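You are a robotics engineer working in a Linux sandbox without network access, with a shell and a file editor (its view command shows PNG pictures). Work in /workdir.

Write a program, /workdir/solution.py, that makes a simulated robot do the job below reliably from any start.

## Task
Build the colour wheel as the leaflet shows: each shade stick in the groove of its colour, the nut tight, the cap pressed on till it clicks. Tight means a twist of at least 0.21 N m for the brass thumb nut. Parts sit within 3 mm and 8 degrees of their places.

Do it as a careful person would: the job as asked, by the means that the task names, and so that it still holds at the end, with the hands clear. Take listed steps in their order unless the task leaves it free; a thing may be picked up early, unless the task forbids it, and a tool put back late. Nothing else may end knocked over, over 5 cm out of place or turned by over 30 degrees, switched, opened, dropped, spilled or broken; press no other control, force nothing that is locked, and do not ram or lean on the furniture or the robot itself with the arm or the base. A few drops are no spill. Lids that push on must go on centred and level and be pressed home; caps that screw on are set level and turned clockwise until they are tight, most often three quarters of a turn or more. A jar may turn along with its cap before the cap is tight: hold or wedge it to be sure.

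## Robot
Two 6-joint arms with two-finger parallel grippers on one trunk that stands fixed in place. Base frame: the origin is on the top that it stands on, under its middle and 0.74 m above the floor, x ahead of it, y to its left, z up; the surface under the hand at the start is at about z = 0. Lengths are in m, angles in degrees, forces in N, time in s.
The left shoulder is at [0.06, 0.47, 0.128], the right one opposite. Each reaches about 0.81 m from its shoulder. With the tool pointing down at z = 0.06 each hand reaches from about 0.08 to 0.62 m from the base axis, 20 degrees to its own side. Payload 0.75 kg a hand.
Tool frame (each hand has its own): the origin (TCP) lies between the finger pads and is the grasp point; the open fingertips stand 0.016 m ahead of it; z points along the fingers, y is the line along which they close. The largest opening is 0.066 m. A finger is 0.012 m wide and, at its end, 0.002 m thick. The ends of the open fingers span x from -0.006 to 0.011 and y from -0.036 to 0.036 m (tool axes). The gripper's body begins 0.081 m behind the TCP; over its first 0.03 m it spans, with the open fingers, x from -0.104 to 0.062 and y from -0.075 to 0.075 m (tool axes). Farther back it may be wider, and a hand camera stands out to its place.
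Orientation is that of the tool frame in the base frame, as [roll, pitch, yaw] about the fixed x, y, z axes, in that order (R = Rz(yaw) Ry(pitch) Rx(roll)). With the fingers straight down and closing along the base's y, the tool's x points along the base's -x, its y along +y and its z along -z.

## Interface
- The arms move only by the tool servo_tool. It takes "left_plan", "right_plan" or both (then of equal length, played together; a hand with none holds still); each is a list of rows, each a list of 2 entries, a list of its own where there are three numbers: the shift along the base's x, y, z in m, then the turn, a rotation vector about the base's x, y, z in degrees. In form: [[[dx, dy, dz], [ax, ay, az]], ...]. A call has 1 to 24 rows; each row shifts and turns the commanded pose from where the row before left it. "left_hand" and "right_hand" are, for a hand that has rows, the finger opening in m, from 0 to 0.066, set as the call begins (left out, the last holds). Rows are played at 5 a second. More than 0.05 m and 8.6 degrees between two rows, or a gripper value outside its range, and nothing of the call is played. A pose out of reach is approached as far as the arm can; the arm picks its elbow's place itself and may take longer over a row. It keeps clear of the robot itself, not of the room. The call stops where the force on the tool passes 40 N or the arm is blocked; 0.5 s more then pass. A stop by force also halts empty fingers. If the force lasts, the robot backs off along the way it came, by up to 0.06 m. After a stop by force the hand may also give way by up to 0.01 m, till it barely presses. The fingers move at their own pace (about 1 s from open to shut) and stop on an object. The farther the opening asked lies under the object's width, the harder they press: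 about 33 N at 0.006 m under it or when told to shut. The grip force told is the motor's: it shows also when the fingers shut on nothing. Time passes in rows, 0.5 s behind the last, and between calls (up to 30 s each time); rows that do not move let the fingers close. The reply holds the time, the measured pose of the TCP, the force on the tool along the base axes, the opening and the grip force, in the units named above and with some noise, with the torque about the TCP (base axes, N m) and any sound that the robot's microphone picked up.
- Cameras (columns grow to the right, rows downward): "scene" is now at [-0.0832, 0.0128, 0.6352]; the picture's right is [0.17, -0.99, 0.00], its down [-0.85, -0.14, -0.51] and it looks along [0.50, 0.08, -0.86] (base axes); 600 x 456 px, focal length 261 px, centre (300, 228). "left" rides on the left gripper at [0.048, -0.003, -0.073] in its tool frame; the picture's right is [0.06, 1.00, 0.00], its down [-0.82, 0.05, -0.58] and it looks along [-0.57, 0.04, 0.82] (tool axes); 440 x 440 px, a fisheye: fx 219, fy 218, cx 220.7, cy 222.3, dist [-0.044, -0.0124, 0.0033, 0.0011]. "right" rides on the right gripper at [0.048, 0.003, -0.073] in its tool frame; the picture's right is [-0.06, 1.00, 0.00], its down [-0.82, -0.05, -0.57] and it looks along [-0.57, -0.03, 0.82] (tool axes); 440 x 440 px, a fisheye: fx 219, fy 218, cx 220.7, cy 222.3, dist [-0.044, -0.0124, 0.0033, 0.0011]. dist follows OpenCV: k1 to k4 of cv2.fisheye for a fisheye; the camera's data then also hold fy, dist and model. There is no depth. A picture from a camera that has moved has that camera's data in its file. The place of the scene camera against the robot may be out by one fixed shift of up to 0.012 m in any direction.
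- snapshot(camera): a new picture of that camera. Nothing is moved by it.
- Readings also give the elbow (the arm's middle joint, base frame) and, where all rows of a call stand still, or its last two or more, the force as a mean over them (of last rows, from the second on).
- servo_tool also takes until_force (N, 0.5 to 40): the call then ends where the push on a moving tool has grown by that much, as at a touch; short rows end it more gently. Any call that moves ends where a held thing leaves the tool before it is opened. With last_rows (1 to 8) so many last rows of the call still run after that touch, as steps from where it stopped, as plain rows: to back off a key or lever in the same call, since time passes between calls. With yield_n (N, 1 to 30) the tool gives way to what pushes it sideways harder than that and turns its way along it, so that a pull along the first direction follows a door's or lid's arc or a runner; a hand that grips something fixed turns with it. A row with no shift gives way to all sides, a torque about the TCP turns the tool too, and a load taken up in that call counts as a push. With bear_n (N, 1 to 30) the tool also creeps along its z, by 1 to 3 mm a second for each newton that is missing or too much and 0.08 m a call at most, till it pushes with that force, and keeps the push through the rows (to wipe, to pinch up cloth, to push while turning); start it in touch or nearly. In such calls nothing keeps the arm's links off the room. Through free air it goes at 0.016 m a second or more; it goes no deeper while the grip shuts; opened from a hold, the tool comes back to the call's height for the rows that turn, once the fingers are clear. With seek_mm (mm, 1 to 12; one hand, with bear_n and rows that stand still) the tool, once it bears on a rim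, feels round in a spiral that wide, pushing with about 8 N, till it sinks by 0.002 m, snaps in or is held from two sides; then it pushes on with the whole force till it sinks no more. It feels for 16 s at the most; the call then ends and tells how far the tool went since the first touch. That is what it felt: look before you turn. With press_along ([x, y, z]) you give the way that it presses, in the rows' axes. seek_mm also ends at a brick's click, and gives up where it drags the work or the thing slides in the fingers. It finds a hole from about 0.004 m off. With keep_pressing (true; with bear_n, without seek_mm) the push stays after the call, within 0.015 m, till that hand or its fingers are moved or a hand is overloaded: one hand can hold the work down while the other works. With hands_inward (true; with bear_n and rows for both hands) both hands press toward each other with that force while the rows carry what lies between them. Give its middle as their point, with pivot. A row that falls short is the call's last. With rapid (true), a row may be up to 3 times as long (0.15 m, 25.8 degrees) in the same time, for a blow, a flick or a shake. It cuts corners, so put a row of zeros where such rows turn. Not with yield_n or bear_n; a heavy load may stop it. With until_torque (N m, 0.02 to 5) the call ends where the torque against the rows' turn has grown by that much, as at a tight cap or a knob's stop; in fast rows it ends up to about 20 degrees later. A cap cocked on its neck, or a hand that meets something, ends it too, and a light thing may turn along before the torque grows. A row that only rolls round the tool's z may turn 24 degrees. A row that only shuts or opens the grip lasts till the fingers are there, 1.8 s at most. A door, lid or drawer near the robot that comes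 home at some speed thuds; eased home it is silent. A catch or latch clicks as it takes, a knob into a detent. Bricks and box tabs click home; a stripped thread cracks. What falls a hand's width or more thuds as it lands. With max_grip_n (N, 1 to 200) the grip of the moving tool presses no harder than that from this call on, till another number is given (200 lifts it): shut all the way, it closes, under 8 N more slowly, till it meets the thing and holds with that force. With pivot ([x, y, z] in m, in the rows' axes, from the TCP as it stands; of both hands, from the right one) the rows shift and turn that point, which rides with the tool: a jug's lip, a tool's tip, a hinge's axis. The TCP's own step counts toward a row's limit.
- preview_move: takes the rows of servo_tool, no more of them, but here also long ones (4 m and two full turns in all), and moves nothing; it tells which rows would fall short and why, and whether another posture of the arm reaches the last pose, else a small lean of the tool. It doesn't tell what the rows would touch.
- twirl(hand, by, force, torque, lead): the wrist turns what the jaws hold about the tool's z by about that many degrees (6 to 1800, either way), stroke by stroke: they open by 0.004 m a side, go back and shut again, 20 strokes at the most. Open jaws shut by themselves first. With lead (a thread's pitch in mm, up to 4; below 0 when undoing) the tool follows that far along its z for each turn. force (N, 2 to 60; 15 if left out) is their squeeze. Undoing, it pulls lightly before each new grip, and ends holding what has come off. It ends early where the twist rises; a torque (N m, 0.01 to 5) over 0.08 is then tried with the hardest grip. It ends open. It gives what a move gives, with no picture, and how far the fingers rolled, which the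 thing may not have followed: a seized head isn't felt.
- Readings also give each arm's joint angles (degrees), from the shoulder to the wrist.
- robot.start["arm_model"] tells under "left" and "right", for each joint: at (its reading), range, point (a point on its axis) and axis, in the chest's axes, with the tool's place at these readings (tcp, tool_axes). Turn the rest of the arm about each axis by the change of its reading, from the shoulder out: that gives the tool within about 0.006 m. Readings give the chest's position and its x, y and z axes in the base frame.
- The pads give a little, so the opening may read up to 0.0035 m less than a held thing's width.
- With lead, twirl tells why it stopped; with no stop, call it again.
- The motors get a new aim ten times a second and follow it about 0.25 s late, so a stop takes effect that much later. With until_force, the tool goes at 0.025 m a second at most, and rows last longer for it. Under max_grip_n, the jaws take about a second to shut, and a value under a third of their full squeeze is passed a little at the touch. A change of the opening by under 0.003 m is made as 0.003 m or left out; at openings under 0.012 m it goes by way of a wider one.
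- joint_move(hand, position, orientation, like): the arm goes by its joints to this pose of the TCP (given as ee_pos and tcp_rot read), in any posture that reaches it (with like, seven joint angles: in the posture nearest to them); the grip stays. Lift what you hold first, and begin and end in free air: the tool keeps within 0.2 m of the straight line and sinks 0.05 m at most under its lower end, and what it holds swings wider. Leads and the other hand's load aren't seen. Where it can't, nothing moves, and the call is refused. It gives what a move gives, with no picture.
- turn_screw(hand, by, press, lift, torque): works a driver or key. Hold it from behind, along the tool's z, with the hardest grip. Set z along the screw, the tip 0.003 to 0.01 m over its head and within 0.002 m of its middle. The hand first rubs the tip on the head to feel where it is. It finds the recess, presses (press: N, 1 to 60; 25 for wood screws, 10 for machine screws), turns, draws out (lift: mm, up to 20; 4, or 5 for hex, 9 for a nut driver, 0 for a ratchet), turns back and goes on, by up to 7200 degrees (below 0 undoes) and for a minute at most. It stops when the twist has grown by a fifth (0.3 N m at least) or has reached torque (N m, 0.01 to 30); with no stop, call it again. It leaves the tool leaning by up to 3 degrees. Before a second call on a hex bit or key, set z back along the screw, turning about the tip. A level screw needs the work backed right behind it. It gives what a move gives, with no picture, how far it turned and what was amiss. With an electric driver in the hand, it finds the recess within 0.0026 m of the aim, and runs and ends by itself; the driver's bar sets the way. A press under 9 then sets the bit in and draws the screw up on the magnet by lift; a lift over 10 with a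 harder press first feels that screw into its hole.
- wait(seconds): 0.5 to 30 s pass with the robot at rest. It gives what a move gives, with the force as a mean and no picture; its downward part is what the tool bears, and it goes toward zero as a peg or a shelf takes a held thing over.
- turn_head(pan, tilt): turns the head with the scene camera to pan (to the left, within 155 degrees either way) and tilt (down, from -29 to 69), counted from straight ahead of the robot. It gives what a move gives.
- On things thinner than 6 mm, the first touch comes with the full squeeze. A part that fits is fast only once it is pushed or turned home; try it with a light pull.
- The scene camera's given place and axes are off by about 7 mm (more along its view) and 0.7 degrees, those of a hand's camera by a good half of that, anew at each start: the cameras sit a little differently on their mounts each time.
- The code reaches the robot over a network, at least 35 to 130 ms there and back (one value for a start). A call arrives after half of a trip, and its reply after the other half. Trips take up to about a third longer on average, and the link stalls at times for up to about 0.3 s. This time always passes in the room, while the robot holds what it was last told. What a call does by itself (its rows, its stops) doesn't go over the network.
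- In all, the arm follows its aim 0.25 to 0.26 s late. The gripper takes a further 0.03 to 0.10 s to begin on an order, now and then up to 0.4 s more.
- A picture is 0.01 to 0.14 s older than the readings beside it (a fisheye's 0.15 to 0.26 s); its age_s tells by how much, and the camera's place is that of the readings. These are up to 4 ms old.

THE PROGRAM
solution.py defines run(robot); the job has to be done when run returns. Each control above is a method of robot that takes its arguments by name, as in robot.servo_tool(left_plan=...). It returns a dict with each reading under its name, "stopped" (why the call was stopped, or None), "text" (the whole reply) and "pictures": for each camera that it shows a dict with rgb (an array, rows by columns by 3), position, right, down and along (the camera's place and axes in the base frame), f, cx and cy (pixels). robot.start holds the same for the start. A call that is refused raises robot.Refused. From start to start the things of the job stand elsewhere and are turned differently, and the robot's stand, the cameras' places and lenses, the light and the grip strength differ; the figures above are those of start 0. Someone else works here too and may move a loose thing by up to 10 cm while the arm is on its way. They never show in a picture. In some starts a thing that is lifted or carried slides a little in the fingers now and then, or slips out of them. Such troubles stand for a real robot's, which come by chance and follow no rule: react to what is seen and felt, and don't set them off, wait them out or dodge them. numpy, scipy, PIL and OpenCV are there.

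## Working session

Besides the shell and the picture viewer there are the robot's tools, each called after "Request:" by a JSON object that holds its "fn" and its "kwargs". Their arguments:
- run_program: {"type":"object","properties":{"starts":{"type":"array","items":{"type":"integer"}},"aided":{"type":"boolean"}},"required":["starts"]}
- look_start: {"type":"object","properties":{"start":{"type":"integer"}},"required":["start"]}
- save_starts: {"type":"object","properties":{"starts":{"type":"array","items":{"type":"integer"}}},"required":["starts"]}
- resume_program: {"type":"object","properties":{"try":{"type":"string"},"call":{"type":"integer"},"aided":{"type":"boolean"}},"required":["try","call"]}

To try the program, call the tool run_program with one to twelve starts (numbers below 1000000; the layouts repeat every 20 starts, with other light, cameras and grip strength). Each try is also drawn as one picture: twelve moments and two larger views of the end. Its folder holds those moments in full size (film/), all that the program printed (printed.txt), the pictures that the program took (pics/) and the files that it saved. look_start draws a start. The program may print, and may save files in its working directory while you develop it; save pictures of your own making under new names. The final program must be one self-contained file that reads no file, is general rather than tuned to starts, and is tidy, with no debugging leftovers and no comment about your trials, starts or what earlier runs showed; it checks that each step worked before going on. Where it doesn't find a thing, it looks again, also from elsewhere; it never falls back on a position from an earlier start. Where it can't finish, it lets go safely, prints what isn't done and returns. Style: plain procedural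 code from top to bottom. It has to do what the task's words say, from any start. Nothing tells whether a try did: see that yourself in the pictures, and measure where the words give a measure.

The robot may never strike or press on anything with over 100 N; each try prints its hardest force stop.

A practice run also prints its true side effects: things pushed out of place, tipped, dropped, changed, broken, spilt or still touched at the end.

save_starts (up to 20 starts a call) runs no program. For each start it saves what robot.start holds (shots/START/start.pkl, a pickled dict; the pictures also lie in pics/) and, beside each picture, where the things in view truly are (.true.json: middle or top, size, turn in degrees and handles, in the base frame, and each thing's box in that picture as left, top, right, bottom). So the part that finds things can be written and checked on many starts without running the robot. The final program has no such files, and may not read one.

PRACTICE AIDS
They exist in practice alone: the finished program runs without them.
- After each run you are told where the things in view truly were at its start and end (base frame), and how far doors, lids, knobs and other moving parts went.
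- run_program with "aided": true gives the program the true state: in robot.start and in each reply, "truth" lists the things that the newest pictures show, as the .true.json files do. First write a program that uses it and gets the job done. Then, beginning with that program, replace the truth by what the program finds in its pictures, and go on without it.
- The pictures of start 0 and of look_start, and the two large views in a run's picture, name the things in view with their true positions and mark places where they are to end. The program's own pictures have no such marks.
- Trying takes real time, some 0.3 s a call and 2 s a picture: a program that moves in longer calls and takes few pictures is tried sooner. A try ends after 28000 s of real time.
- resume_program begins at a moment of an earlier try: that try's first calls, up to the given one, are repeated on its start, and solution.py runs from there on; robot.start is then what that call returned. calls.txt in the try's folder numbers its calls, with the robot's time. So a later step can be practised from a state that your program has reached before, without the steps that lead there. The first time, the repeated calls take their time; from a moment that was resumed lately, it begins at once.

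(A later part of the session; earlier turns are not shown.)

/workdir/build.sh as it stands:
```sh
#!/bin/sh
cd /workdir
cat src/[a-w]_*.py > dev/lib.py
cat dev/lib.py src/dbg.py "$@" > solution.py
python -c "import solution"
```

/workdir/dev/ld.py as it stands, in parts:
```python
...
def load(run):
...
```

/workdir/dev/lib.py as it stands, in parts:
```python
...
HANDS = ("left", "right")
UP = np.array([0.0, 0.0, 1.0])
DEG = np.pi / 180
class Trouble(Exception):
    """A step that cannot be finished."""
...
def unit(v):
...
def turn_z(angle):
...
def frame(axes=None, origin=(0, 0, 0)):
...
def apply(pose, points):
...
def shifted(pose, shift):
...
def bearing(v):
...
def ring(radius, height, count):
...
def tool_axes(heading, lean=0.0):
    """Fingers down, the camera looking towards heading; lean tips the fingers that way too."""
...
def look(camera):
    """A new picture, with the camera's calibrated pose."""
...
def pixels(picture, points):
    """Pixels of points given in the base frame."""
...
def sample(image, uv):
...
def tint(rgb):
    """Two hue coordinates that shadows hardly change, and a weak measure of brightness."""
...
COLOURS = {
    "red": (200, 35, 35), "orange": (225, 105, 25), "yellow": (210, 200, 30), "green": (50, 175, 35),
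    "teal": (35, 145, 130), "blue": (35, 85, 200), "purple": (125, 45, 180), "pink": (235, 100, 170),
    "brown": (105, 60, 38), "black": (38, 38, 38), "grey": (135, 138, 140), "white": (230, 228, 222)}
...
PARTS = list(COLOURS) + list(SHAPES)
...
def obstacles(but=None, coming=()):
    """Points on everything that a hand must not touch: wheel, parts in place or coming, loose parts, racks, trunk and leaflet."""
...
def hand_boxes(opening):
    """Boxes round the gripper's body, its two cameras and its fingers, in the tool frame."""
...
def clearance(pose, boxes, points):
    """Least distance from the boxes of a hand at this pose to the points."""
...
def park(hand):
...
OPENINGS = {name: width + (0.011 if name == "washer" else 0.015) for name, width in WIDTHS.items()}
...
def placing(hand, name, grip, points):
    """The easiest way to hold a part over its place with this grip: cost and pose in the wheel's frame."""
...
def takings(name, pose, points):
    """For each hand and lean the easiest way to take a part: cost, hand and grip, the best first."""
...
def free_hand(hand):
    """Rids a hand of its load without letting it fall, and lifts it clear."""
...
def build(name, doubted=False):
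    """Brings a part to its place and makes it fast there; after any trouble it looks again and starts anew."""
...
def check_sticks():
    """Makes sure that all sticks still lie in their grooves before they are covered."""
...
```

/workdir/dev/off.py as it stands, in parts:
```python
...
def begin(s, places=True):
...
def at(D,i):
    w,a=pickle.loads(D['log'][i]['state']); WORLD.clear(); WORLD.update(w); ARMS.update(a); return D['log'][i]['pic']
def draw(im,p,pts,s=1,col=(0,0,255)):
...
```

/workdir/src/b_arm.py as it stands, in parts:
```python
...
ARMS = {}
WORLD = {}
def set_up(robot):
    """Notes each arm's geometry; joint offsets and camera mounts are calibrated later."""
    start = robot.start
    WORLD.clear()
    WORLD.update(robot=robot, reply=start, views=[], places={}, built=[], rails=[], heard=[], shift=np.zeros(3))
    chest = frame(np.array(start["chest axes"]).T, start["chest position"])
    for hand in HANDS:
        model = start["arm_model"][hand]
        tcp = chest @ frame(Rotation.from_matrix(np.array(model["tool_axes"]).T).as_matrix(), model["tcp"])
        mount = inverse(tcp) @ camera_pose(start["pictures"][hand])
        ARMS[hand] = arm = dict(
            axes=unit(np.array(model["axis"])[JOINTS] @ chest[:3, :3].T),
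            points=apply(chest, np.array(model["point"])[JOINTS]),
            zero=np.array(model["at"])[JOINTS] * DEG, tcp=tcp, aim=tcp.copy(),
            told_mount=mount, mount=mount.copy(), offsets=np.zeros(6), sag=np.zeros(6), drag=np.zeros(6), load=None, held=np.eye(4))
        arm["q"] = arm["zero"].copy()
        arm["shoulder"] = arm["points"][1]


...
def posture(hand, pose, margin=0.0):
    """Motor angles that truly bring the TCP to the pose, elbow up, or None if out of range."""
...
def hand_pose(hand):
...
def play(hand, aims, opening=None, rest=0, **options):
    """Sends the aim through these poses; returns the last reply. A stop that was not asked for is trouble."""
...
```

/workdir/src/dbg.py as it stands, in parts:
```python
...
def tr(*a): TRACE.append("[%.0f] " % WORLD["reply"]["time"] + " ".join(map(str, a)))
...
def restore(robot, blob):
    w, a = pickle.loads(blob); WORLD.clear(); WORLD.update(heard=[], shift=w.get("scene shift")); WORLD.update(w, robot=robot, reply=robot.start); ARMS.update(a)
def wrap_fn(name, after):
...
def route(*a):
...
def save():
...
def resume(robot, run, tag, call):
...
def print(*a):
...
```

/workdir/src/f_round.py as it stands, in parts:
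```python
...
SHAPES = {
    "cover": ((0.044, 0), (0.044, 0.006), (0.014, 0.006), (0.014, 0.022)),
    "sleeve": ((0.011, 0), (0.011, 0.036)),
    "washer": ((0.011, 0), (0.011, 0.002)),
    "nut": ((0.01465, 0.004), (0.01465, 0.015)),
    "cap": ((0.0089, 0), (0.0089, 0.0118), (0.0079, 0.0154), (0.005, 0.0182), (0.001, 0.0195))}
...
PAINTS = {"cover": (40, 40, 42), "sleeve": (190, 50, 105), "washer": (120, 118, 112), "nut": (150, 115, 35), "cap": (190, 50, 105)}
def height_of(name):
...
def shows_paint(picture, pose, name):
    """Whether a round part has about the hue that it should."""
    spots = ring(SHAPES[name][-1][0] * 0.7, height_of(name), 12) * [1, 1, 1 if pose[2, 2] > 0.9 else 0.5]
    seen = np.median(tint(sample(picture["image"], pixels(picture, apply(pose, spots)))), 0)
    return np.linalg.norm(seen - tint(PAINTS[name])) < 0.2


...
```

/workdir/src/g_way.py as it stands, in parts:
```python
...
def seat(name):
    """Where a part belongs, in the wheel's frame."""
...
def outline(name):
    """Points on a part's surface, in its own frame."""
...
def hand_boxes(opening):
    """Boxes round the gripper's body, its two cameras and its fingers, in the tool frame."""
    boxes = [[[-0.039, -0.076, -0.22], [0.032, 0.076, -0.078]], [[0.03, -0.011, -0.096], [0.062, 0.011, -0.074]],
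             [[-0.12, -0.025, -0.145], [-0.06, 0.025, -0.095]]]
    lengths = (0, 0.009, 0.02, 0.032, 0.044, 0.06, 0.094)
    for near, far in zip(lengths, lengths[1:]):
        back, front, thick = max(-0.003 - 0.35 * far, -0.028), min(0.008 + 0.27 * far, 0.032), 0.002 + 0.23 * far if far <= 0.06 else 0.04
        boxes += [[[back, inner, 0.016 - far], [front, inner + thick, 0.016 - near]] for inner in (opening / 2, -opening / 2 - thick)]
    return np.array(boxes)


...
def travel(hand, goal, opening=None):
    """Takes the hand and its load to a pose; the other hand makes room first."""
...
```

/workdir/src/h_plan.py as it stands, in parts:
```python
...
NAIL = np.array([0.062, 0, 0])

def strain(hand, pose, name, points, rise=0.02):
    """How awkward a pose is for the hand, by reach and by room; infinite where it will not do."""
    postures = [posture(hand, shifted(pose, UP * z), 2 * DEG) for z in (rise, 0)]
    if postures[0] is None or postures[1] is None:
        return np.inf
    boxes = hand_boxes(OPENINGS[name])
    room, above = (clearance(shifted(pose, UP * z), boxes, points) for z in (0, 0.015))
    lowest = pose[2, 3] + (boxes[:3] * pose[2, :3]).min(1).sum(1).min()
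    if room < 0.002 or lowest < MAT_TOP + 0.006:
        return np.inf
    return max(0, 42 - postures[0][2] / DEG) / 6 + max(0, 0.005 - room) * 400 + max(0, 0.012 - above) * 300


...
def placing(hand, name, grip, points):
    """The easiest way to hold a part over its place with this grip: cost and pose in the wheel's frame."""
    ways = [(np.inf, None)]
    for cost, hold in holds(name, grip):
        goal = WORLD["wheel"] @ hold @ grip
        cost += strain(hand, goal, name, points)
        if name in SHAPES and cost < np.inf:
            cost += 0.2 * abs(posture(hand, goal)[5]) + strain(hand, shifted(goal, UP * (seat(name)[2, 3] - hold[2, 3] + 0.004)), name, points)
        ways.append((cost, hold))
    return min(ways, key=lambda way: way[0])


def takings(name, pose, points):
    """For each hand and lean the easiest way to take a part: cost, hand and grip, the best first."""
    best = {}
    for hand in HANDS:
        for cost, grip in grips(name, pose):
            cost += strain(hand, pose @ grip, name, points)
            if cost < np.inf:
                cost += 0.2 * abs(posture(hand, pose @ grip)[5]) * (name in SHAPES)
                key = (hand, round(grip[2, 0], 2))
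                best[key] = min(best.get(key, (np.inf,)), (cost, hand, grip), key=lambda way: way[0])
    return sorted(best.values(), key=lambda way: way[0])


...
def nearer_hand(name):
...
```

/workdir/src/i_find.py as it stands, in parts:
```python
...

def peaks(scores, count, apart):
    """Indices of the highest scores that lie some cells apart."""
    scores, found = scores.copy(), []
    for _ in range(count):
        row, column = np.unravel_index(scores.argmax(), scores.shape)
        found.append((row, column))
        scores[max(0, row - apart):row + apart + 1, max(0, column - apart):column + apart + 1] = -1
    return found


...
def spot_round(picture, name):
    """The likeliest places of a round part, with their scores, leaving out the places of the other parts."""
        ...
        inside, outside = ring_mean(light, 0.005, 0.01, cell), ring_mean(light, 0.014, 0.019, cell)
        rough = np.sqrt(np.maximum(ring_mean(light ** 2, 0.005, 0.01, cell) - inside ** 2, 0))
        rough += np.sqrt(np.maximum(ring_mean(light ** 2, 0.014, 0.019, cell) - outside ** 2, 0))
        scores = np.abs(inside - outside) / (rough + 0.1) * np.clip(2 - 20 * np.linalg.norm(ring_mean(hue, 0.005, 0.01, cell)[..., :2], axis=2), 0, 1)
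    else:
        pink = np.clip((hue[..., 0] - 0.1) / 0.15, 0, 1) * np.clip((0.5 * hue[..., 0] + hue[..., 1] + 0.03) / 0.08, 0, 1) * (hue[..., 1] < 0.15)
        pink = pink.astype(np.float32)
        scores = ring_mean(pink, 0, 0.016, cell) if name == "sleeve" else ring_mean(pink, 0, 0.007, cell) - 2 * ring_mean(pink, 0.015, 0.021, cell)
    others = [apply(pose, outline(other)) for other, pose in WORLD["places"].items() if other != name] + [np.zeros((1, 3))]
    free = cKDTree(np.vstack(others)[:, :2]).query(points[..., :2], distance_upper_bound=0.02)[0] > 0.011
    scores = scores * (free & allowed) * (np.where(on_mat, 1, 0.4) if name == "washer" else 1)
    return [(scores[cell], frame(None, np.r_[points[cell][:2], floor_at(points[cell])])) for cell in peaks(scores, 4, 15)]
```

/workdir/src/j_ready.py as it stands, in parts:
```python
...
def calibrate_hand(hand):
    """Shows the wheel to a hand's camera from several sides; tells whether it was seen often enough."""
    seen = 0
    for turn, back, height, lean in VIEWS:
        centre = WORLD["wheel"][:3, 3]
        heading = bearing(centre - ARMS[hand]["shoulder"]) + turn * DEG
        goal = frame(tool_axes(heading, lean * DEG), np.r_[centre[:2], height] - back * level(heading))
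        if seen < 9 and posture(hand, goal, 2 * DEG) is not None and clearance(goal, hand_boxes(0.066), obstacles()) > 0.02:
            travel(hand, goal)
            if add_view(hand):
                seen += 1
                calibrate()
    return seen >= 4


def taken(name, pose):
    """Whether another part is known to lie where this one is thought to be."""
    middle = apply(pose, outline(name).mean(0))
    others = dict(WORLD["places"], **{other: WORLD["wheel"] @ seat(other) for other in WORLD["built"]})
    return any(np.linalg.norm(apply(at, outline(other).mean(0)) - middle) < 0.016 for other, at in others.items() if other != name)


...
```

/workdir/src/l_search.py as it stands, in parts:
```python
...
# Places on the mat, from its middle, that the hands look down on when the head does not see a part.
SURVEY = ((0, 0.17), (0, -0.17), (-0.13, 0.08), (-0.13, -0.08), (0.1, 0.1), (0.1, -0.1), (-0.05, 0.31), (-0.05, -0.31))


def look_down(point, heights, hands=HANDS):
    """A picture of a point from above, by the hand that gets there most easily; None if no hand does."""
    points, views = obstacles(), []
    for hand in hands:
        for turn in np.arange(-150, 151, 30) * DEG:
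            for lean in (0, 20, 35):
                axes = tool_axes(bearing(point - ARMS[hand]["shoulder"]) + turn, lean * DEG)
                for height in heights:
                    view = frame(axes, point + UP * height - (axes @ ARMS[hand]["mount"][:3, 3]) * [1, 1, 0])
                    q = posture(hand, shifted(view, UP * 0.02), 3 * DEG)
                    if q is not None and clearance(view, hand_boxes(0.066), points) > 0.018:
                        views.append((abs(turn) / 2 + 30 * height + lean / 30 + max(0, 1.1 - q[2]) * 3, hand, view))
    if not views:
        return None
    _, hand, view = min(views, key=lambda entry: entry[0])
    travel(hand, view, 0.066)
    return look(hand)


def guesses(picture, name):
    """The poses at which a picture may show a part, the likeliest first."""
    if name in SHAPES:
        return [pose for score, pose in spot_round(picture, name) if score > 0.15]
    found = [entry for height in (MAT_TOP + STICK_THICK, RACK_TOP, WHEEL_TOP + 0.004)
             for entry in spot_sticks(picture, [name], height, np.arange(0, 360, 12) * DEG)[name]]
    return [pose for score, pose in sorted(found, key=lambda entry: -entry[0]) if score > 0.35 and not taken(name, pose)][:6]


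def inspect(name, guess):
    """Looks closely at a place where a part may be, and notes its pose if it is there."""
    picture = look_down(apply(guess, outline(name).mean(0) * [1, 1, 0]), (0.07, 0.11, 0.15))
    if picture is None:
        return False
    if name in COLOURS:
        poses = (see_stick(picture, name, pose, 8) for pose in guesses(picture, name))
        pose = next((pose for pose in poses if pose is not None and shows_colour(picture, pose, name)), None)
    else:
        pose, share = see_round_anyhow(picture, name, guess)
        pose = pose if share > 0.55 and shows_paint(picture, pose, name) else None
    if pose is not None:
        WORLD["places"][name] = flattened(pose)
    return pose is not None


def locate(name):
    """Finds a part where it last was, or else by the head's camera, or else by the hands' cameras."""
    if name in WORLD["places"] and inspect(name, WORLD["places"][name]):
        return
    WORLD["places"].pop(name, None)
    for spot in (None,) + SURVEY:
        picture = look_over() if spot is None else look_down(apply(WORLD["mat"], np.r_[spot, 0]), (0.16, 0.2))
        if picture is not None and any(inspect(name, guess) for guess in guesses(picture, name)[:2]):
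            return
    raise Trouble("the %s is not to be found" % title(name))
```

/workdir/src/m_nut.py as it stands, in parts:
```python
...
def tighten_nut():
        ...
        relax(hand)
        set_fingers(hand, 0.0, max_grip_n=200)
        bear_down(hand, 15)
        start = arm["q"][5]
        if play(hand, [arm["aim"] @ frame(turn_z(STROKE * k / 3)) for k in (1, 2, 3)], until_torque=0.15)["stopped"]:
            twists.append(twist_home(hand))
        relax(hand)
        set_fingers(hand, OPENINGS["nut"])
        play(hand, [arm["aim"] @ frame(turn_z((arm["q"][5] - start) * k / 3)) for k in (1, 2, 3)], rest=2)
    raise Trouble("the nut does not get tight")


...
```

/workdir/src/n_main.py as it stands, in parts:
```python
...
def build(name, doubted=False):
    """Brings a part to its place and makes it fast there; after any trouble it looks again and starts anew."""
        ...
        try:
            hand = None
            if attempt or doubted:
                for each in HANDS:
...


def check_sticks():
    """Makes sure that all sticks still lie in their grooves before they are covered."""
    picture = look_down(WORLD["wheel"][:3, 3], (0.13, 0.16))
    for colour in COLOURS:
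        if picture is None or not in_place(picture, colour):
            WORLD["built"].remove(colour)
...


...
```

View /tmp/o.png

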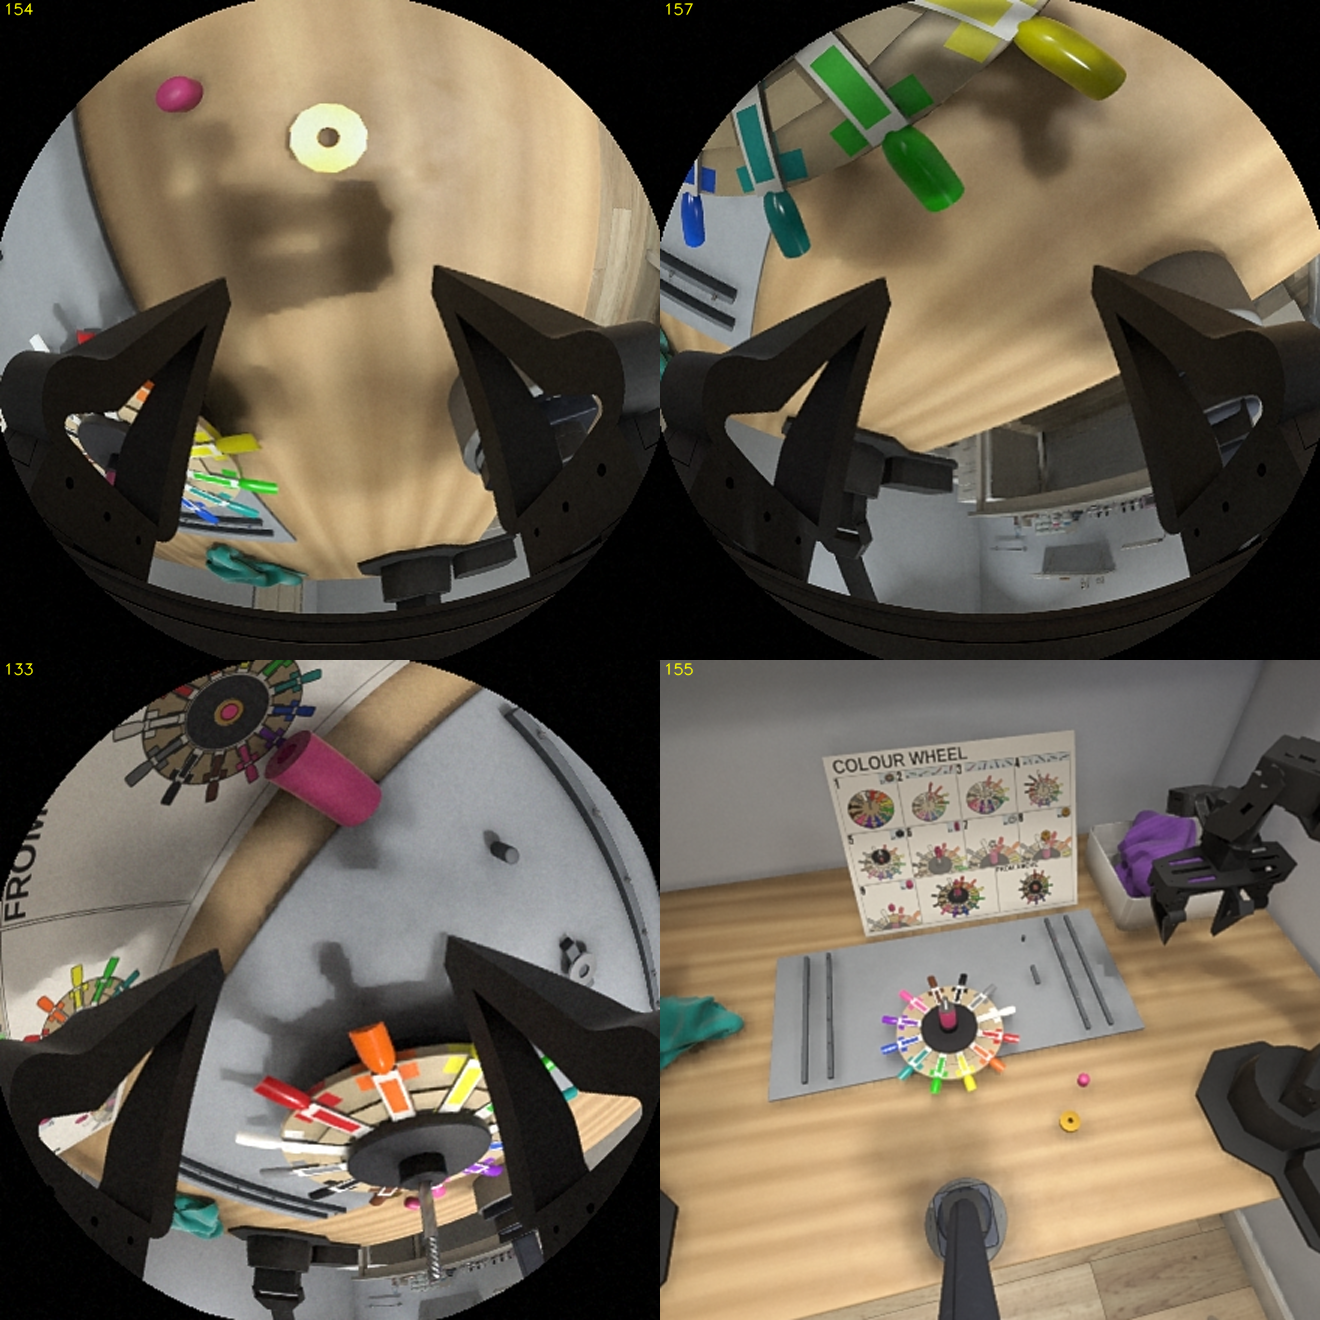

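```bash
cd /workdir/dev; python - <<'E'
from off import *
blob,a=pickle.load(open('../runs/031_start46/route.pkl','rb'))
w,ar=pickle.loads(blob); WORLD.update(w); ARMS.update(ar)
def ps(T): return (T[:3,3]*1e3).round(1), Rotation.from_matrix(T[:3,:3]).as_euler('xyz',True).round(1)
hand,goal,op=a; print(hand,ps(goal),op, ps(hand_pose(hand)), ps(WORLD['mat']), ps(WORLD['places']['sleeve']))
pts=obstacles(); B=hand_boxes(op)
print('room start',clearance(hand_pose(hand),B,pts),'goal',clearance(goal,B,pts))
for z in (-0.035,-0.02,0,0.02,0.05,0.1):
    print(z,[round(1e3*clearance(shifted(goal,UP*z),B[k:k+1],obstacles('sleeve'))) for k in range(5)],round(1e3*clearance(shifted(goal,UP*z),hand_boxes(OPENINGS['sleeve']),obstacles('sleeve'))))
pose=WORLD['places']['sleeve']
for c,h,g in takings('sleeve',pose,obstacles('sleeve'))[:12]:
    print(round(c,1),h,ps(pose@g),round(placing(h,'sleeve',g,obstacles('sleeve'))[0],1), round(1e3*clearance(pose@g,hand_boxes(OPENINGS['sleeve']),obstacles('sleeve')),1))
E
```

```text
right (array([ 428.2, -164.4,   62.6]), array([-180. ,  -13. ,  179.3])) 0.066 (array([ 381. , -128. ,   80.1]), array([-179.8,    0.1,  -48.9])) (array([274.5, -43.6,   0. ]), array([0., 0., 0.])) (array([ 409.1, -164.2,   10.7]), array([ 0.7, 58. ,  0. ]))
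room start 0.028235358630125884 goal 0.0
-0.035 [2, 30, 8, 15, 16] 2
-0.02 [6, 30, 3, 20, 21] 3
0 [14, 30, 0, 29, 30] 0
0.02 [23, 30, 0, 30, 30] 0
0.05 [30, 30, 0, 30, 30] 0
0.1 [30, 30, 0, 30, 30] 0
9.2 right (array([ 428.2, -164.4,   27.6]), array([-180. ,  -13. ,  179.3])) 0.2 2.4
9.5 right (array([ 422.1, -164.4,   28.2]), array([180. ,  -2. ,  -0.7])) 0.2 8.8
11.1 right (array([ 421.4, -164.4,   27.9]), array([180. ,  -7. ,  -0.7])) 0.2 15.1
12.9 right (array([ 420.8, -164.3,   27.7]), array([180. , -12. ,  -0.7])) 0.2 15.6
14.8 right (array([ 420.2, -164.3,   27.3]), array([180. , -17. ,  -0.7])) inf 15.4
15.7 right (array([ 424. , -164.4,   28.5]), array([-180. ,   17. ,  179.3])) 0.4 5.4
16.7 right (array([ 423.3, -164.4,   28.4]), array([-180. ,   22. ,  179.3])) inf 15.1
17.0 right (array([ 419.6, -164.3,   26.9]), array([180. , -22. ,  -0.7])) inf 14.9
```

```bash
cd /workdir; python - <<'E'
import re
def sub(f,a,b,n=1):
    s=open(f).read(); assert s.count(a)>=1,(f,a); s=s.replace(a,b); open(f,'w').write(s)
sub('src/g_way.py','[[-0.12, -0.025, -0.145], [-0.06, 0.025, -0.095]]]','[[-0.12, -0.025, -0.145], [-0.06, 0.025, -0.095]], [[-0.06, -0.015, -0.16], [-0.039, 0.015, -0.11]]]')
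sub('src/h_plan.py','(boxes[:3] * pose[2, :3])','(boxes[:4] * pose[2, :3])')
sub('src/f_round.py','''    """Whether a round part has about the hue that it should."""
    spots = ring(SHAPES[name][-1][0] * 0.7, height_of(name), 12) * [1, 1, 1 if pose[2, 2] > 0.9 else 0.5]
    seen = np.median(tint(sample(picture["image"], pixels(picture, apply(pose, spots)))), 0)
    return np.linalg.norm(seen - tint(PAINTS[name])) < 0.2
''','''    """Whether a round part has about the hue that it should; metal may also glare."""
    spots = ring(SHAPES[name][-1][0] * 0.7, height_of(name), 12) * [1, 1, 1 if pose[2, 2] > 0.9 else 0.5]
    seen = np.median(sample(picture["image"], pixels(picture, apply(pose, spots))), 0)
    return np.linalg.norm(tint(seen) - tint(PAINTS[name])) < 0.2 or (name in ("nut", "washer") and seen[:2].min() > 195)
''')
sub('src/i_find.py','''    others = [apply(pose, outline(other)) for other, pose in WORLD["places"].items() if other != name] + [np.zeros((1, 3))]
    free = cKDTree(np.vstack(others)[:, :2]).query(points[..., :2], distance_upper_bound=0.02)[0] > 0.011
    scores = scores * (free & allowed) * (np.where(on_mat, 1, 0.4) if name == "washer" else 1)
''','''    scores = scores * (allowed & ~masked(picture, name, points, 0.01)) * (np.where(on_mat, 1, 0.4) if name == "washer" else 1)
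''')
sub('src/i_find.py','''def peaks(scores''','''def other_parts(name):
    """The known poses of all parts but this one, loose or in place."""
    poses = dict(WORLD["places"], **{other: WORLD["wheel"] @ seat(other) for other in WORLD["built"]})
    return {other: pose for other, pose in poses.items() if other != name}


def masked(picture, name, points, margin):
    """Which points the camera sees within a margin of another known part."""
    eye = picture["pose"][:3, 3]
    others = np.vstack([apply(pose, outline(other)) for other, pose in other_parts(name).items()] + [eye + UP])
    apart = cKDTree(unit(others - eye)).query(unit(points - eye), distance_upper_bound=0.15)[0]
    return apart * np.linalg.norm(points - eye, axis=-1) < margin


def peaks(scores''')
sub('src/j_ready.py','''    others = dict(WORLD["places"], **{other: WORLD["wheel"] @ seat(other) for other in WORLD["built"]})
    return any(np.linalg.norm(apply(at, outline(other).mean(0)) - middle) < 0.016 for other, at in others.items() if other != name)
''','''    return any(np.linalg.norm(apply(at, outline(other).mean(0)) - middle) < 0.016 for other, at in other_parts(name).items())
''')
s=open('src/l_search.py').read()
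a=s.index('def look_down'); b=s.index('def guesses')
s=s[:a]+'''def look_down(point, distances, slant=0):
    """A picture of a point from above or at a slant, by the hand that gets there most easily."""
    points, views = obstacles(), []
    for hand in HANDS:
        for turn in np.arange(-150, 151, 30) * DEG:
            for lean in (-10, 0, 15, 30):
                axes = tool_axes(bearing(point - ARMS[hand]["shoulder"]) + turn, lean * DEG)
                for distance in distances:
                    view = frame(axes, point - axes @ (distance * SIGHT + ARMS[hand]["mount"][:3, 3]))
                    q = posture(hand, shifted(view, UP * 0.02), 3 * DEG)
                    if q is not None and clearance(view, hand_boxes(0.066), points) > 0.018:
                        cost = abs(turn) / 2 + 30 * distance + abs(lean - slant) / 20 + max(0, 1.1 - q[2]) * 3
                        views.append((cost + doubt(), hand, view))
    if not views:
        raise Trouble("no hand gets a view")
    _, hand, view = min(views, key=lambda entry: entry[0])
    travel(hand, view, 0.066)
    return look(hand)


'''+s[b:]
s=s.replace('''SURVEY = (''','''SURVEY = (''').replace('''(-0.05, -0.31))
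''','''(-0.05, -0.31))
# A line of sight of the hand's camera, in the tool frame, that passes clear of the fingers.
SIGHT = unit([-0.2, 0, 1])
''')
s=s.replace('''    picture = look_down(apply(guess, outline(name).mean(0) * [1, 1, 0]), (0.07, 0.11, 0.15))
    if picture is None:
        return False
''','''    picture = look_down(apply(guess, outline(name).mean(0)), (0.13, 0.16, 0.19, 0.22))
''')
s=s.replace('''        pose = pose if share > 0.55 and shows_paint(picture, pose, name) else None
''','''        if share < 0.55 or not shows_paint(picture, pose, name) or masked(picture, name, apply(pose, outline(name).mean(0)), 0.006):
            pose = None
''')
s=s.replace("(0.16, 0.2))\n        if picture is not None and any(","(0.23, 0.27))\n        if any(")
open('src/l_search.py','w').write(s)
sub('src/n_main.py','''    centre = WORLD["wheel"][:3, 3]
    if name in COLOURS:
        return look_down(apply(WORLD["wheel"] @ seat(name), NAIL), (0.05, 0.08, 0.12))
    aside = unit((ARMS[nearer_hand(name)]["shoulder"] - centre) * [1, 1, 0])
    return look_down(centre + 0.07 * aside, (0.11, 0.14))
''','''    return look_down(apply(WORLD["wheel"] @ seat(name), outline(name).mean(0)), (0.13, 0.16, 0.19), 15 * (name in SHAPES))
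''')
sub('src/n_main.py','(0.13, 0.16))\n    for colour in COLOURS:\n        if picture is None or not','(0.16, 0.19, 0.22))\n    for colour in COLOURS:\n        if not')
sub('src/n_main.py','''            hand = None
''','''            hand, WORLD["attempt"] = None, attempt
''')
sub('src/b_arm.py','heard=[], shift=np.zeros(3))','heard=[], shift=np.zeros(3),\n                 attempt=0, dice=np.random.RandomState(0))')
sub('src/h_plan.py','''def strain(''','''def doubt():
    """A chance cost that grows with each failed attempt, so that the next one goes about it differently."""
    return WORLD["attempt"] * WORLD["dice"].rand()


def strain(''')
sub('src/h_plan.py','''                cost += 0.2 * abs(posture(hand, pose @ grip)[5]) * (name in SHAPES)
''','''                cost += 0.2 * abs(posture(hand, pose @ grip)[5]) * (name in SHAPES) + doubt()
''')
sub('src/h_plan.py','ways.append((cost, hold))','ways.append((cost + doubt(), hold))')
sub('src/dbg.py','WORLD.update(heard=[], shift=w.get("scene shift"))','WORLD.update(heard=[], shift=w.get("scene shift"), attempt=0, dice=np.random.RandomState(0))')
sub('dev/off.py','WORLD.clear(); WORLD.update(w)','WORLD.clear(); WORLD.update(attempt=0, dice=np.random.RandomState(0)); WORLD.update(w)')
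E
./build.sh; cd dev; cat > t_round.py <<'E'
from off import *
for s in range(20):
    p,P=begin(s); WORLD['places']={c:P[c] for c in COLOURS}; out=[]; t=time.time()
    for n in ("cover", "sleeve", "cap", "nut", "washer"):
        g=spot_round(p,n); WORLD['places'][n]=g[0][1]
        out.append('%s %.2f/%.2f %s'%(n,g[0][0],g[1][0],'%.0f'%(1e3*np.linalg.norm((g[0][1]-P[n])[:2,3])) if n in P else (g[0][1][:2,3]*1e3).round()))
    print(s,round(time.time()-t,1),' | '.join(out))
E
python t_round.py; (python p1.py round 6 14 0 1 2 11 17 > /tmp/p1a.txt &  python p1.py all 12 5 19 > /tmp/p1b.txt; wait; cat /tmp/p1a.txt /tmp/p1b.txt)
```

```text
0 1.2 cover 1.00/0.29 9 | sleeve 0.71/0.42 11 | cap 0.88/0.09 [258. 152.] | nut 1.96/0.54 [190. -42.] | washer 1.32/0.59 8
1 1.2 cover 1.00/0.31 10 | sleeve 0.66/0.33 10 | cap 0.85/0.55 [177. 165.] | nut 1.54/0.83 [145. -73.] | washer 1.29/0.80 10
2 1.2 cover 1.00/0.26 18 | sleeve 0.69/0.39 17 | cap 0.67/0.46 [130. -93.] | nut 1.58/0.88 [325. 339.] | washer 1.24/0.77 12
3 1.2 cover 1.00/0.29 13 | sleeve 0.66/0.27 12 | cap 0.78/0.10 [ 232. -153.] | nut 2.08/0.39 [154. -10.] | washer 0.96/0.62 10
4 1.1 cover 0.99/0.30 7 | sleeve 0.68/0.38 7 | cap 0.83/0.00 [ 267. -105.] | nut 2.06/0.81 [295. 179.] | washer 1.23/0.53 6
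5 1.0 cover 0.88/0.29 19 | sleeve 0.58/0.26 12 | cap 0.61/0.09 [  94. -139.] | nut 1.89/0.76 [246.  36.] | washer 1.32/0.79 13
6 1.2 cover 1.00/0.45 10 | sleeve 0.71/0.41 6 | cap 1.00/0.02 [85. 99.] | nut 2.13/0.65 [174.  62.] | washer 0.99/0.57 11
7 1.2 cover 1.00/0.32 13 | sleeve 0.67/0.31 18 | cap 0.92/0.71 [ 243. -145.] | nut 2.10/0.81 [189. 182.] | washer 1.27/0.63 16
8 1.2 cover 1.00/0.27 13 | sleeve 0.68/0.30 11 | cap 0.76/0.29 [190. -64.] | nut 2.02/0.85 [282. 176.] | washer 1.25/0.72 10
9 1.1 cover 1.00/0.49 18 | sleeve 0.66/0.30 21 | cap 0.90/0.56 [286.  50.] | nut 2.06/1.37 [228. -75.] | washer 1.27/0.85 13
10 1.2 cover 0.89/0.31 7 | sleeve 0.67/0.38 9 | cap 0.93/0.00 [ 159. -210.] | nut 1.56/1.17 [ 103. -172.] | washer 1.32/0.73 9
11 1.2 cover 1.00/0.27 8 | sleeve 0.60/0.24 9 | cap 0.78/0.00 [ 43. -94.] | nut 1.81/0.39 [307. 123.] | washer 1.37/0.77 12
12 1.2 cover 0.98/0.40 33 | sleeve 0.67/0.30 29 | cap 0.81/0.49 [250. -46.] | nut 1.97/0.91 [291. 200.] | washer 1.40/0.89 28
13 1.1 cover 1.00/0.45 6 | sleeve 0.65/0.24 4 | cap 0.72/0.25 [145. 188.] | nut 2.00/0.71 [ 144. -115.] | washer 1.02/0.60 3
14 1.1 cover 1.00/0.30 7 | sleeve 0.63/0.29 15 | cap 0.87/0.02 [211. 162.] | nut 0.76/0.71 [159. -96.] | washer 1.22/0.61 5
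15 1.1 cover 1.00/0.29 5 | sleeve 0.71/0.39 3 | cap 0.89/0.08 [300. 129.] | nut 1.57/0.64 [ 82. 161.] | washer 1.34/0.65 1
16 1.1 cover 1.00/0.28 19 | sleeve 0.68/0.39 19 | cap 0.85/0.49 [160.  44.] | nut 1.96/0.78 [156. 129.] | washer 1.14/0.92 17
17 1.2 cover 1.00/0.30 9 | sleeve 0.66/0.25 12 | cap 0.84/0.09 [ 70. -87.] | nut 2.04/0.64 [195.  80.] | washer 0.99/0.58 11
18 1.1 cover 0.97/0.35 17 | sleeve 0.63/0.29 16 | cap 0.87/0.39 [ 144. -186.] | nut 1.79/0.74 [207. 119.] | washer 1.31/0.64 13
19 1.0 cover 1.00/0.28 7 | sleeve 0.73/0.37 1 | cap 0.82/0.23 [  15. -157.] | nut 2.15/0.76 [139. -25.] | washer 1.00/0.59 4
6 4 cover l 0/0 L10 | sleeve r 11/0 L-65 | washer r 3/0 L-0 | nut r 0/0 L-0 | cap l 8/0 L-40
14 4 cover l 0/0 L10 | sleeve r 9/0 L-55 | washer r 3/0 L-10 | nut r 0/0 L-0 | cap l 0/0 L10
0 5 cover l 0/0 L10 | sleeve r 0/0 L10 | washer r 3/0 L10 | nut l 1/0 L10 | cap l 0/0 L10
1 5 cover l 0/0 L10 | sleeve r 0/0 L10 | washer r 3/0 L10 | nut r 0/0 L10 | cap l 0/0 L10
2 4 cover l 0/0 L10 | sleeve r 1/0 L10 | washer r 3/0 L10 | nut l 0/0 L10 | cap l 0/0 L10
11 5 cover l 0/0 L-0 | sleeve r 0/0 L-0 | washer r 0/0 L-0 | nut l 0/0 L-0 | cap l 1/0 L-0
17 6 cover l 0/0 L10 | sleeve r 1/0 L10 | washer r 3/0 L10 | nut l 0/0 L-0 | cap l 0/0 L-0
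12 10 yellow (inf) R[0.10 -0.00]0 r 0/0 L-0 | brown r 4/4 L7 | grey (inf) R[0.10 -0.00]0 l 0/0 L-0 | cover l 0/0 L10 | sleeve r 2/0 L20 | washer r 3/0 L10 | nut l 0/0 L10 | cap l 1/0 L10
5 16 red (13) R[0.10 -0.00]1 r 1/1 L-0 | yellow (inf) R[0.10 -0.00]0 r 0/0 L-0 | teal (14) R[0.10 -0.00]1 r 1/1 L-0 | white l 6/6 L7 | cover l 2/0 L20 | sleeve r 0/0 L-0 | washer r 3/0 L-0 | nut r 0/0 L-0 | cap r 0/0 L-0
19 11 yellow (inf) R[0.19 0.09]0 r 0/0 L-0 | teal l 4/4 L7 | cover l 0/0 L10 | sleeve r 0/0 L-0 | washer r 3/0 L-0 | nut l 1/0 L10 | cap r 0/0 L-0
```

```bash
cd /workdir; rm src/x[1-6].py src/xc.py; cat > src/x7.py <<'E'
def run(robot):
    try:
        t = round(robot.start["time"])
        key = min(RESUMES, key=lambda k: abs(k - t))
        resume(robot, *RESUMES[key])
        for name in PARTS:
            if name == "cover" and name not in WORLD["built"]: check_sticks()
            if name not in WORLD["built"]: build(name)
        for hand in HANDS:
            free_hand(hand); park(hand)
    except Exception:
        traceback.print_exc()
    tr("END"); save()
RESUMES = {775: ("031_start50", "washer", 575), 628: ("031_start46", "cover", 486), 529: ("031_start41", "white", 432)}
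E
./build.sh src/x7.py
```

```text
(no output)
```

Request:
{"fn": "resume_program", "kwargs": {"try": "031_start50", "call": 575}}

```text
start 50: the program ran to its end; ended at 1098 s after 198 calls; force stops 0; side effects: none; picture: runs/032_start50/film.png
truly, at the start (base frame, m): wheel stand middle [0.267, -0.024, 0.071], turned 158.0 degrees; red shade stick middle [0.387, 0.2, 0.019], turned 90.0 degrees; orange shade stick middle [0.431, -0.279, 0.019], turned -90.0 degrees; yellow shade stick middle [0.255, 0.2, 0.019], turned 90.0 degrees; green shade stick middle [0.299, -0.279, 0.019], turned -90.0 degrees; teal shade stick middle [0.475, 0.2, 0.019], turned 90.0 degrees; blue shade stick middle [0.343, -0.279, 0.019], turned -90.0 degrees; purple shade stick middle [0.299, 0.2, 0.019], turned 90.0 degrees; pink shade stick middle [0.475, -0.279, 0.019], turned -90.0 degrees; brown shade stick middle [0.255, -0.279, 0.019], turned -90.0 degrees; black shade stick middle [0.431, 0.2, 0.019], turned 90.0 degrees; grey shade stick middle [0.387, -0.279, 0.019], turned -90.0 degrees; white shade stick middle [0.343, 0.2, 0.019], turned 90.0 degrees; black wheel cover middle [0.435, 0.095, 0.019], turned -90.0 degrees; pink grip sleeve middle [0.472, 0.024, 0.026], turned 103.0 degrees; wide washer middle [0.365, -0.19, 0.017], turned -90.0 degrees
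truly, at the end (base frame, m): wheel stand middle [0.268, -0.023, 0.071], turned 157.0 degrees; red shade stick middle [0.242, -0.085, 0.048], turned -113.0 degrees; orange shade stick middle [0.215, -0.064, 0.048], turned -143.0 degrees; yellow shade stick middle [0.202, -0.032, 0.048], turned -172.0 degrees; green shade stick middle [0.207, 0.002, 0.048], turned 157.0 degrees; teal shade stick middle [0.228, 0.03, 0.048], turned 128.0 degrees; blue shade stick middle [0.259, 0.042, 0.048], turned 97.0 degrees; purple shade stick middle [0.294, 0.038, 0.048], turned 67.0 degrees; pink shade stick middle [0.321, 0.017, 0.048], turned 37.0 degrees; brown shade stick middle [0.333, -0.015, 0.048], turned 7.0 degrees; black shade stick middle [0.329, -0.049, 0.048], turned -24.0 degrees; grey shade stick middle [0.308, -0.076, 0.048], turned -54.0 degrees; white shade stick middle [0.276, -0.089, 0.048], turned -83.0 degrees; black wheel cover middle [0.268, -0.023, 0.06], turned -113.0 degrees; pink grip sleeve middle [0.268, -0.023, 0.088], turned 82.0 degrees; wide washer middle [0.268, -0.023, 0.107], turned -23.0 degrees
[845] Trouble with the nut: the right arm fell short.
[882] Trouble with the nut: the right arm fell short.
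[926] Trouble with the nut: the right arm fell short.
[965] Trouble with the nut: the right arm fell short.
[1002] Trouble with the nut: the right arm fell short.
[1044] Trouble with the nut: the right arm fell short.
[1096] Trouble with the nut: the right arm fell short.
[1098] Trouble with the nut: a pose is out of the right arm's reach.
Traceback (most recent call last):
  File "solution.py", line 1779, in run
    if name not in WORLD["built"]: build(name)
                                   ~~~~~^^^^^^
  File "solution.py", line 1706, in g
    r = f(*a, **k); after(r, *a, **k); return r
  File "solution.py", line 1657, in build
    raise Trouble("the %s could not be put in its place" % title(name))
<run_path>.Trouble: the nut could not be put in its place
```

```bash
cd /workdir; cut -c1-260 runs/032_start50/trace.txt | head -90
```

```text
[780]   travel right [ 103.6 -147.8   60.5] [-180.    0.  -97.] err [ 0.2 -1.1 -0.6] [-0.2  0.1 -0. ] F [-1.1  2.4  4.9]
[780] look 0 right call 579
[780]    anyhow nut [  98.4 -169.     1.7] [0.1 0.  0. ] 0.8 True
[780]   INSPECT nut [  97.  -169.5    0. ] [0. 0. 0.] True
[780] PLAN nut 0.1 0.0 right [ 0.5  1.9 18.5] [ 180.    0. -105.]
[784]   travel right [  99.  -167.    55.2] [-180.    0. -105.] err [ 0.3 -1.7 -0. ] [-0.1  0.1  0.1] F [ 1.3  9.4 -1.6]
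[784] look 1 right call 581
[784]    see nut [-0.  -0.  -0.2] [0.2 0.1 0. ] at [  98.4 -169.     1.5] [0.2 0.1 0. ] share 0.90
[787]    step err [ 0.3 -1.  -0.8] [0.  0.1 0. ] F [-0.6  2.2  5. ]
[787] look 2 right call 584
[787]    see nut [-0.1  0.3 -0.2] [0.2 0.1 0. ] at [  98.3 -168.7    1.3] [0.2 0.1 0. ] share 0.74
[789]    step err [-0.3 -0.  -0.3] [ 0.   0.  -0.1] F [-0.5  1.8  3.9]
[791]    fingers 0.0 0.0283 14.9
[792] look 3 right call 589
[792]    see nut [ 0.3  0.1 -0.5] [-0.2  0.4 -0. ] at [  99.2 -168.5   16.4] [-0.5  0.3 -0.1] share 0.75
[792]    held [ 2.2  0.2 18.5] [ 179.8   -0.4 -105. ] in seat [ 195.2 -101.2  -92.8] [ -0.5   0.2 111.9]
[798]   travel right [267.6 -23.8 168.1] [-179.8    0.3 -126.9] err [-1.   0.9  1. ] [-0.   0.  -0.2] F [ -6.4 -15.4  -7.6]
[798] look 4 right call 592
[798]    see nut [-0.1  0.  -0.1] [0.3 0.  0. ] at [267.2 -26.3 148.6] [  0.4   0.1 -21.7] share 0.83
[798]    held [ 2.3  0.3 18.6] [-179.9   -0.4 -105. ] in seat [ 0.5  1.2 39.5] [ 0.3 -0.  90.2]
[798]    wheel [-0.2  0.1 -0.4] [-0.   0.   0.1] 87
[798] look 5 right call 593
[798]    see nut [ 0. -0.  0.] [-0.1 -0.1  0. ] at [267.2 -26.4 148.6] [  0.3   0.  -21.8] share 0.78
[798]    held [ 2.3  0.3 18.5] [-180.    -0.3 -105. ] in seat [ 0.5  1.3 39.5] [ 0.3 -0.1 90.2]
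[800]    step err [0. 0. 2.] [-0.   0.  -0.2] F [1.2 0.6 3. ]
[802]    step err [-0.2  0.1  0.5] [-0.   0.1  0.1] F [-3.2 -7.  -5.3]
[804]    step err [0.1 0.  1.5] [ 0.2 -0.1  0.1] F [-0.2 -1.8  1.8]
[806]    step err [-0.4 -0.  -1.1] [ 0.1  0.1 -0.2] F [-0.5 -1.1 -6.1]
[808]    step err [ 0.1 -0.2 -1.6] [-0.1 -0.   0. ] F [3.2 8.6 3.6]
[810]    step err [ 0.3 -0.3 -0.3] [-0.1 -0.   0. ] F [-3.7 -8.4 -7. ]
[812]    step err [-0.  -0.1 -0.9] [-0.1  0.   0. ] F [3.5 8.8 4.1]
[812] look 6 right call 608
[812]    see nut [-0.   0.1 -0. ] [0.3 0.  0. ] at [266.4 -25.1 138.6] [  0.5   0.2 -21.9] share 0.80
[812]    held [ 2.2  0.3 18.6] [-179.7   -0.4 -105. ] in seat [-0.3  0.  29.4] [ 0.5  0.1 90.1]
[814]    step err [-0.4  0.2  0.8] [ 0.   0.2 -0. ] F [1.4 4.5 5.1]
[814] look 7 right call 611
[814]    see nut [ 0.2  0.1 -0.3] [-0.1 -0.6  0. ] at [266.9 -25.5 128.5] [  0.   -0.7 -21.9] share 0.85
[814]    held [ 2.1  0.2 18.8] [-179.8    0.2 -105. ] in seat [-0.2  0.7 19.3] [ 0.  -0.7 90.1]
[816]    step err [ 0.1 -0.1  1. ] [ 0.3  0.2 -0.1] F [1.3 4.  3.3]
[818]    fingers 0.044 0.0442 0.1
[819] look 8 right call 616
[819]    wheel [-0.   0.3 -0.1] [-0.1  0.1  0.1] 116
[819]    see nut [-0.3  0.1  3.5] [0.5 0.6 0. ] at [266.8 -25.4 117. ] [   0.3    0.7 -111.9] share 0.78
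[819]    misplaced nut [0.32 8.03 0.83 0.  ]
[825]   travel right [266.2 -25.4 159.1] [180.    0.   35.1] err [-0.9  0.5  0.6] [ 0. -0.  0.] F [ 7.8 16.2  3.5]
[825] look 9 right call 618
[825]    wheel [ 0.7 -0.2 -0.2] [-0.2  0.1  0.1] 111
[825]    see nut [ 0.  -0.2  3.3] [-1.1  0.1 -0. ] at [265.7 -26.  116.7] [  -1.4    0.2 -111.9] share 0.81
[825]    misplaced nut [0.25 7.81 1.13 0.  ]
[825]    wheel [ 0.7 -0.2 -0.2] [-0.2  0.1  0.1] 111
[827]    step err [ 0.2 -0.1 -0.7] [ 0.1  0.  -0.1] F [1.5 2.  4.8]
[830]    fingers 0.0 0.0289 32.9
[833]    bear 15 [ 4.9  7.1 15.4] depth 12
[843]    fingers 0.044 0.0437 0.0
[845]    ! None ['right hand out of reach, approached as far as the arm can: row 4 (row 4: joint 6 at its end (1 is at the shoulder); short by 0.001 m and 5.0 degrees)']
[845] PRINT Trouble with the nut: the right arm fell short.
[850]   travel right [ 240. -340.  230.] [180.   0. 180.] err [-0.5  1.5  0.3] [ 0.1  0.  -0. ] F [5.8 6.6 3.5]
[850] look 10 scene call 634
[855]   travel right [269.4 -16.7 173.7] [180.   15.  -84.9] err [-0.1  1.8 -0.1] [0.1 0.2 0.1] F [ -6.  -12.9  -5.6]
[855] look 11 right call 636
[855]    wheel [-0.1 -0.1 -0.2] [0.1 0.  0.1] 122
[855]    see nut [-0.2 -0.1  1.7] [-0.6 -0.5  0. ] at [266.  -25.  115.1] [  -0.6   -0.5 -111.9] share 0.75
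[855]    misplaced nut [0.23 6.23 0.8  0.  ]
[860]   travel right [266.2 -25.4 159.1] [180.    0.   35.1] err [ 0.3 -0.7 -0.5] [-0.   0.  -0.1] F [ -6.6 -13.5  -5. ]
[860] look 12 right call 638
[860]    wheel [ 0.6 -0.4 -0.3] [-0.3  0.   0.1] 109
[860]    see nut [ 0.1 -0.4  2.8] [-1.2 -0.6  0. ] at [265.5 -26.  116.1] [  -1.6   -0.5 -111.9] share 0.88
[860]    misplaced nut [0.45 7.3  1.35 0.  ]
[860]    wheel [ 0.6 -0.4 -0.3] [-0.3  0.   0.1] 109
[862]    step err [-0.4  0.2  1.4] [-0.1  0.  -0.1] F [1.3 4.8 4.3]
[864]    fingers 0.0 0.0279 33.0
[869]    bear 15 [ 3.3  8.1 15.9] depth 16
[881]    fingers 0.044 0.0439 0.1
[882]    ! None ['right hand out of reach, approached as far as the arm can: row 4 (row 4: joint 6 at its end (1 is at the shoulder); short by 0.001 m and 5.0 degrees)']
[882] PRINT Trouble with the nut: the right arm fell short.
[888]   travel right [ 240. -340.  230.] [180.   0. 180.] err [-0.7  0.3 -0.5] [-0.   0.2  0.2] F [6.2 5.3 4.1]
[888] look 13 scene call 655
[893]   travel left [269.5 -29.  176.9] [-180.    15.   112.6] err [1.6 0.  0.1] [-0.2 -0.  -0.1] F [-4.4 13.1 -4.3]
[893] look 14 left call 657
[893]    wheel [-0.4  0.1 -0.3] [-0.2 -0.1 -0.1] 131
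[893]    see nut [0.4 0.3 0.5] [ 0.4 -0.2 -0. ] at [266.8 -25.5 113.9] [   0.2   -0.3 -112.1] share 0.75
[893]    misplaced nut [0.46 5.03 0.5  0.  ]
[898]   travel left [240. 340. 230.] [180.   0. 180.] err [1.3 1.8 0.2] [-0.1 -0.1  0.3] F [ 6.4 -6.   4.1]
[905]   travel right [266.2 -25.4 159.1] [180.    0.   35.1] err [ 0.6 -0.4 -0.1] [-0.2  0.2  0. ] F [ -7.5 -14.3  -5. ]
[905] look 15 right call 661
[905]    wheel [ 0.4 -0.2 -0.5] [-0.3  0.1 -0. ] 107
[905]    see nut [ 0.1 -0.7  1.3] [-2.1 -0.4  0. ] at [265.4 -25.7 114.4] [  -2.4   -0.3 -112. ] share 0.79
[905]    misplaced nut [0.74 5.78 2.12 0.  ]
[905]    wheel [ 0.4 -0.2 -0.5] [-0.3  0.1 -0. ] 107
[907]    step err [ 0.1  0.1 -0.7] [-0.2  0.2 -0.1] F [1.4 2.6 5.2]
```

```bash
cd /workdir; grep -n "^6[12][0-9]\|^63[0-2]" runs/032_start50/calls.txt | cut -c1-220; cd dev; python - <<'E'
from off import *
D=load('032_start50'); p=at(D,9)
for h in HANDS: print(h, ARMS[h]['q']/DEG, ARMS[h]['axes'][5]@ARMS[h]['tcp'][:3,2], ARMS[h]['offsets']/DEG)
r=pickle.load(open('/workdir/shots/0/start.pkl','rb')); print(r['arm_model']['right']['range'])
E
```

```text
610:610 814.3 s wait
611:611 814.4 s snapshot
612:612 815.4 s joint_move
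613:613 816.5 s wait
614:614 817.7 s servo_tool
615:615 819.3 s servo_tool
616:616 819.4 s snapshot
617:617 825.0 s servo_tool
618:618 825.1 s snapshot
619:619 826.1 s joint_move
620:620 827.2 s wait
621:621 828.1 s joint_move
622:622 829.5 s servo_tool
623:623 830.3 s joint_move
624:624 831.5 s servo_tool
625:625 832.7 s servo_tool
626:626 838.2 s servo_tool
627:627 841.2 s servo_tool
628:628 842.0 s joint_move
629:629 843.3 s servo_tool
630:630 844.7 s servo_tool
631:631 845.5 s joint_move
632:632 846.3 s joint_move
left [ 35.71 -27.14 114.54  -0.69  91.44  35.12] -0.9999997133274239 [-0.18  0.14 -0.25  0.7   0.28  0.42]
right [  64.71   26.98   64.63    1.57   87.71 -151.56] 0.9999996760706945 [ 0.28  0.17  0.01 -1.56  0.49  1.42]
[[-175.0, 175.0], [-104.0, 70.0], [0.0, 0.0], [2.0, 178.0], [-175.0, 175.0], [-105.0, 126.0], [-175.0, 175.0]]
```

```bash
cd /workdir; python - <<'E'
def sub(f,a,b,n=1):
    s=open(f).read(); assert s.count(a)>=1,(f,a); s=s.replace(a,b); open(f,'w').write(s)
sub('src/m_nut.py','''        play(hand, [arm["aim"] @ frame(turn_z((arm["q"][5] - start) * k / 3)) for k in (1, 2, 3)], rest=2)
''','''        back = (start - arm["q"][5]) * (arm["axes"][5] @ arm["tcp"][:3, 2])
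        play(hand, [arm["aim"] @ frame(turn_z(back * k / 3)) for k in (1, 2, 3)], rest=2)
''')
E
cat > dev/ed.py <<'E'
def sub(f,a,b):
    f='/workdir/src/'+f; s=open(f).read(); assert s.count(a)==1,(f,a,s.count(a)); open(f,'w').write(s.replace(a,b))
def swap(f,start,end,new):
    f='/workdir/src/'+f; s=open(f).read(); a=s.index(start); b=s.index(end,a+1) if end else len(s); open(f,'w').write(s[:a]+new+s[b:])
E
./build.sh src/x7.py
```

```text
(no output)
```

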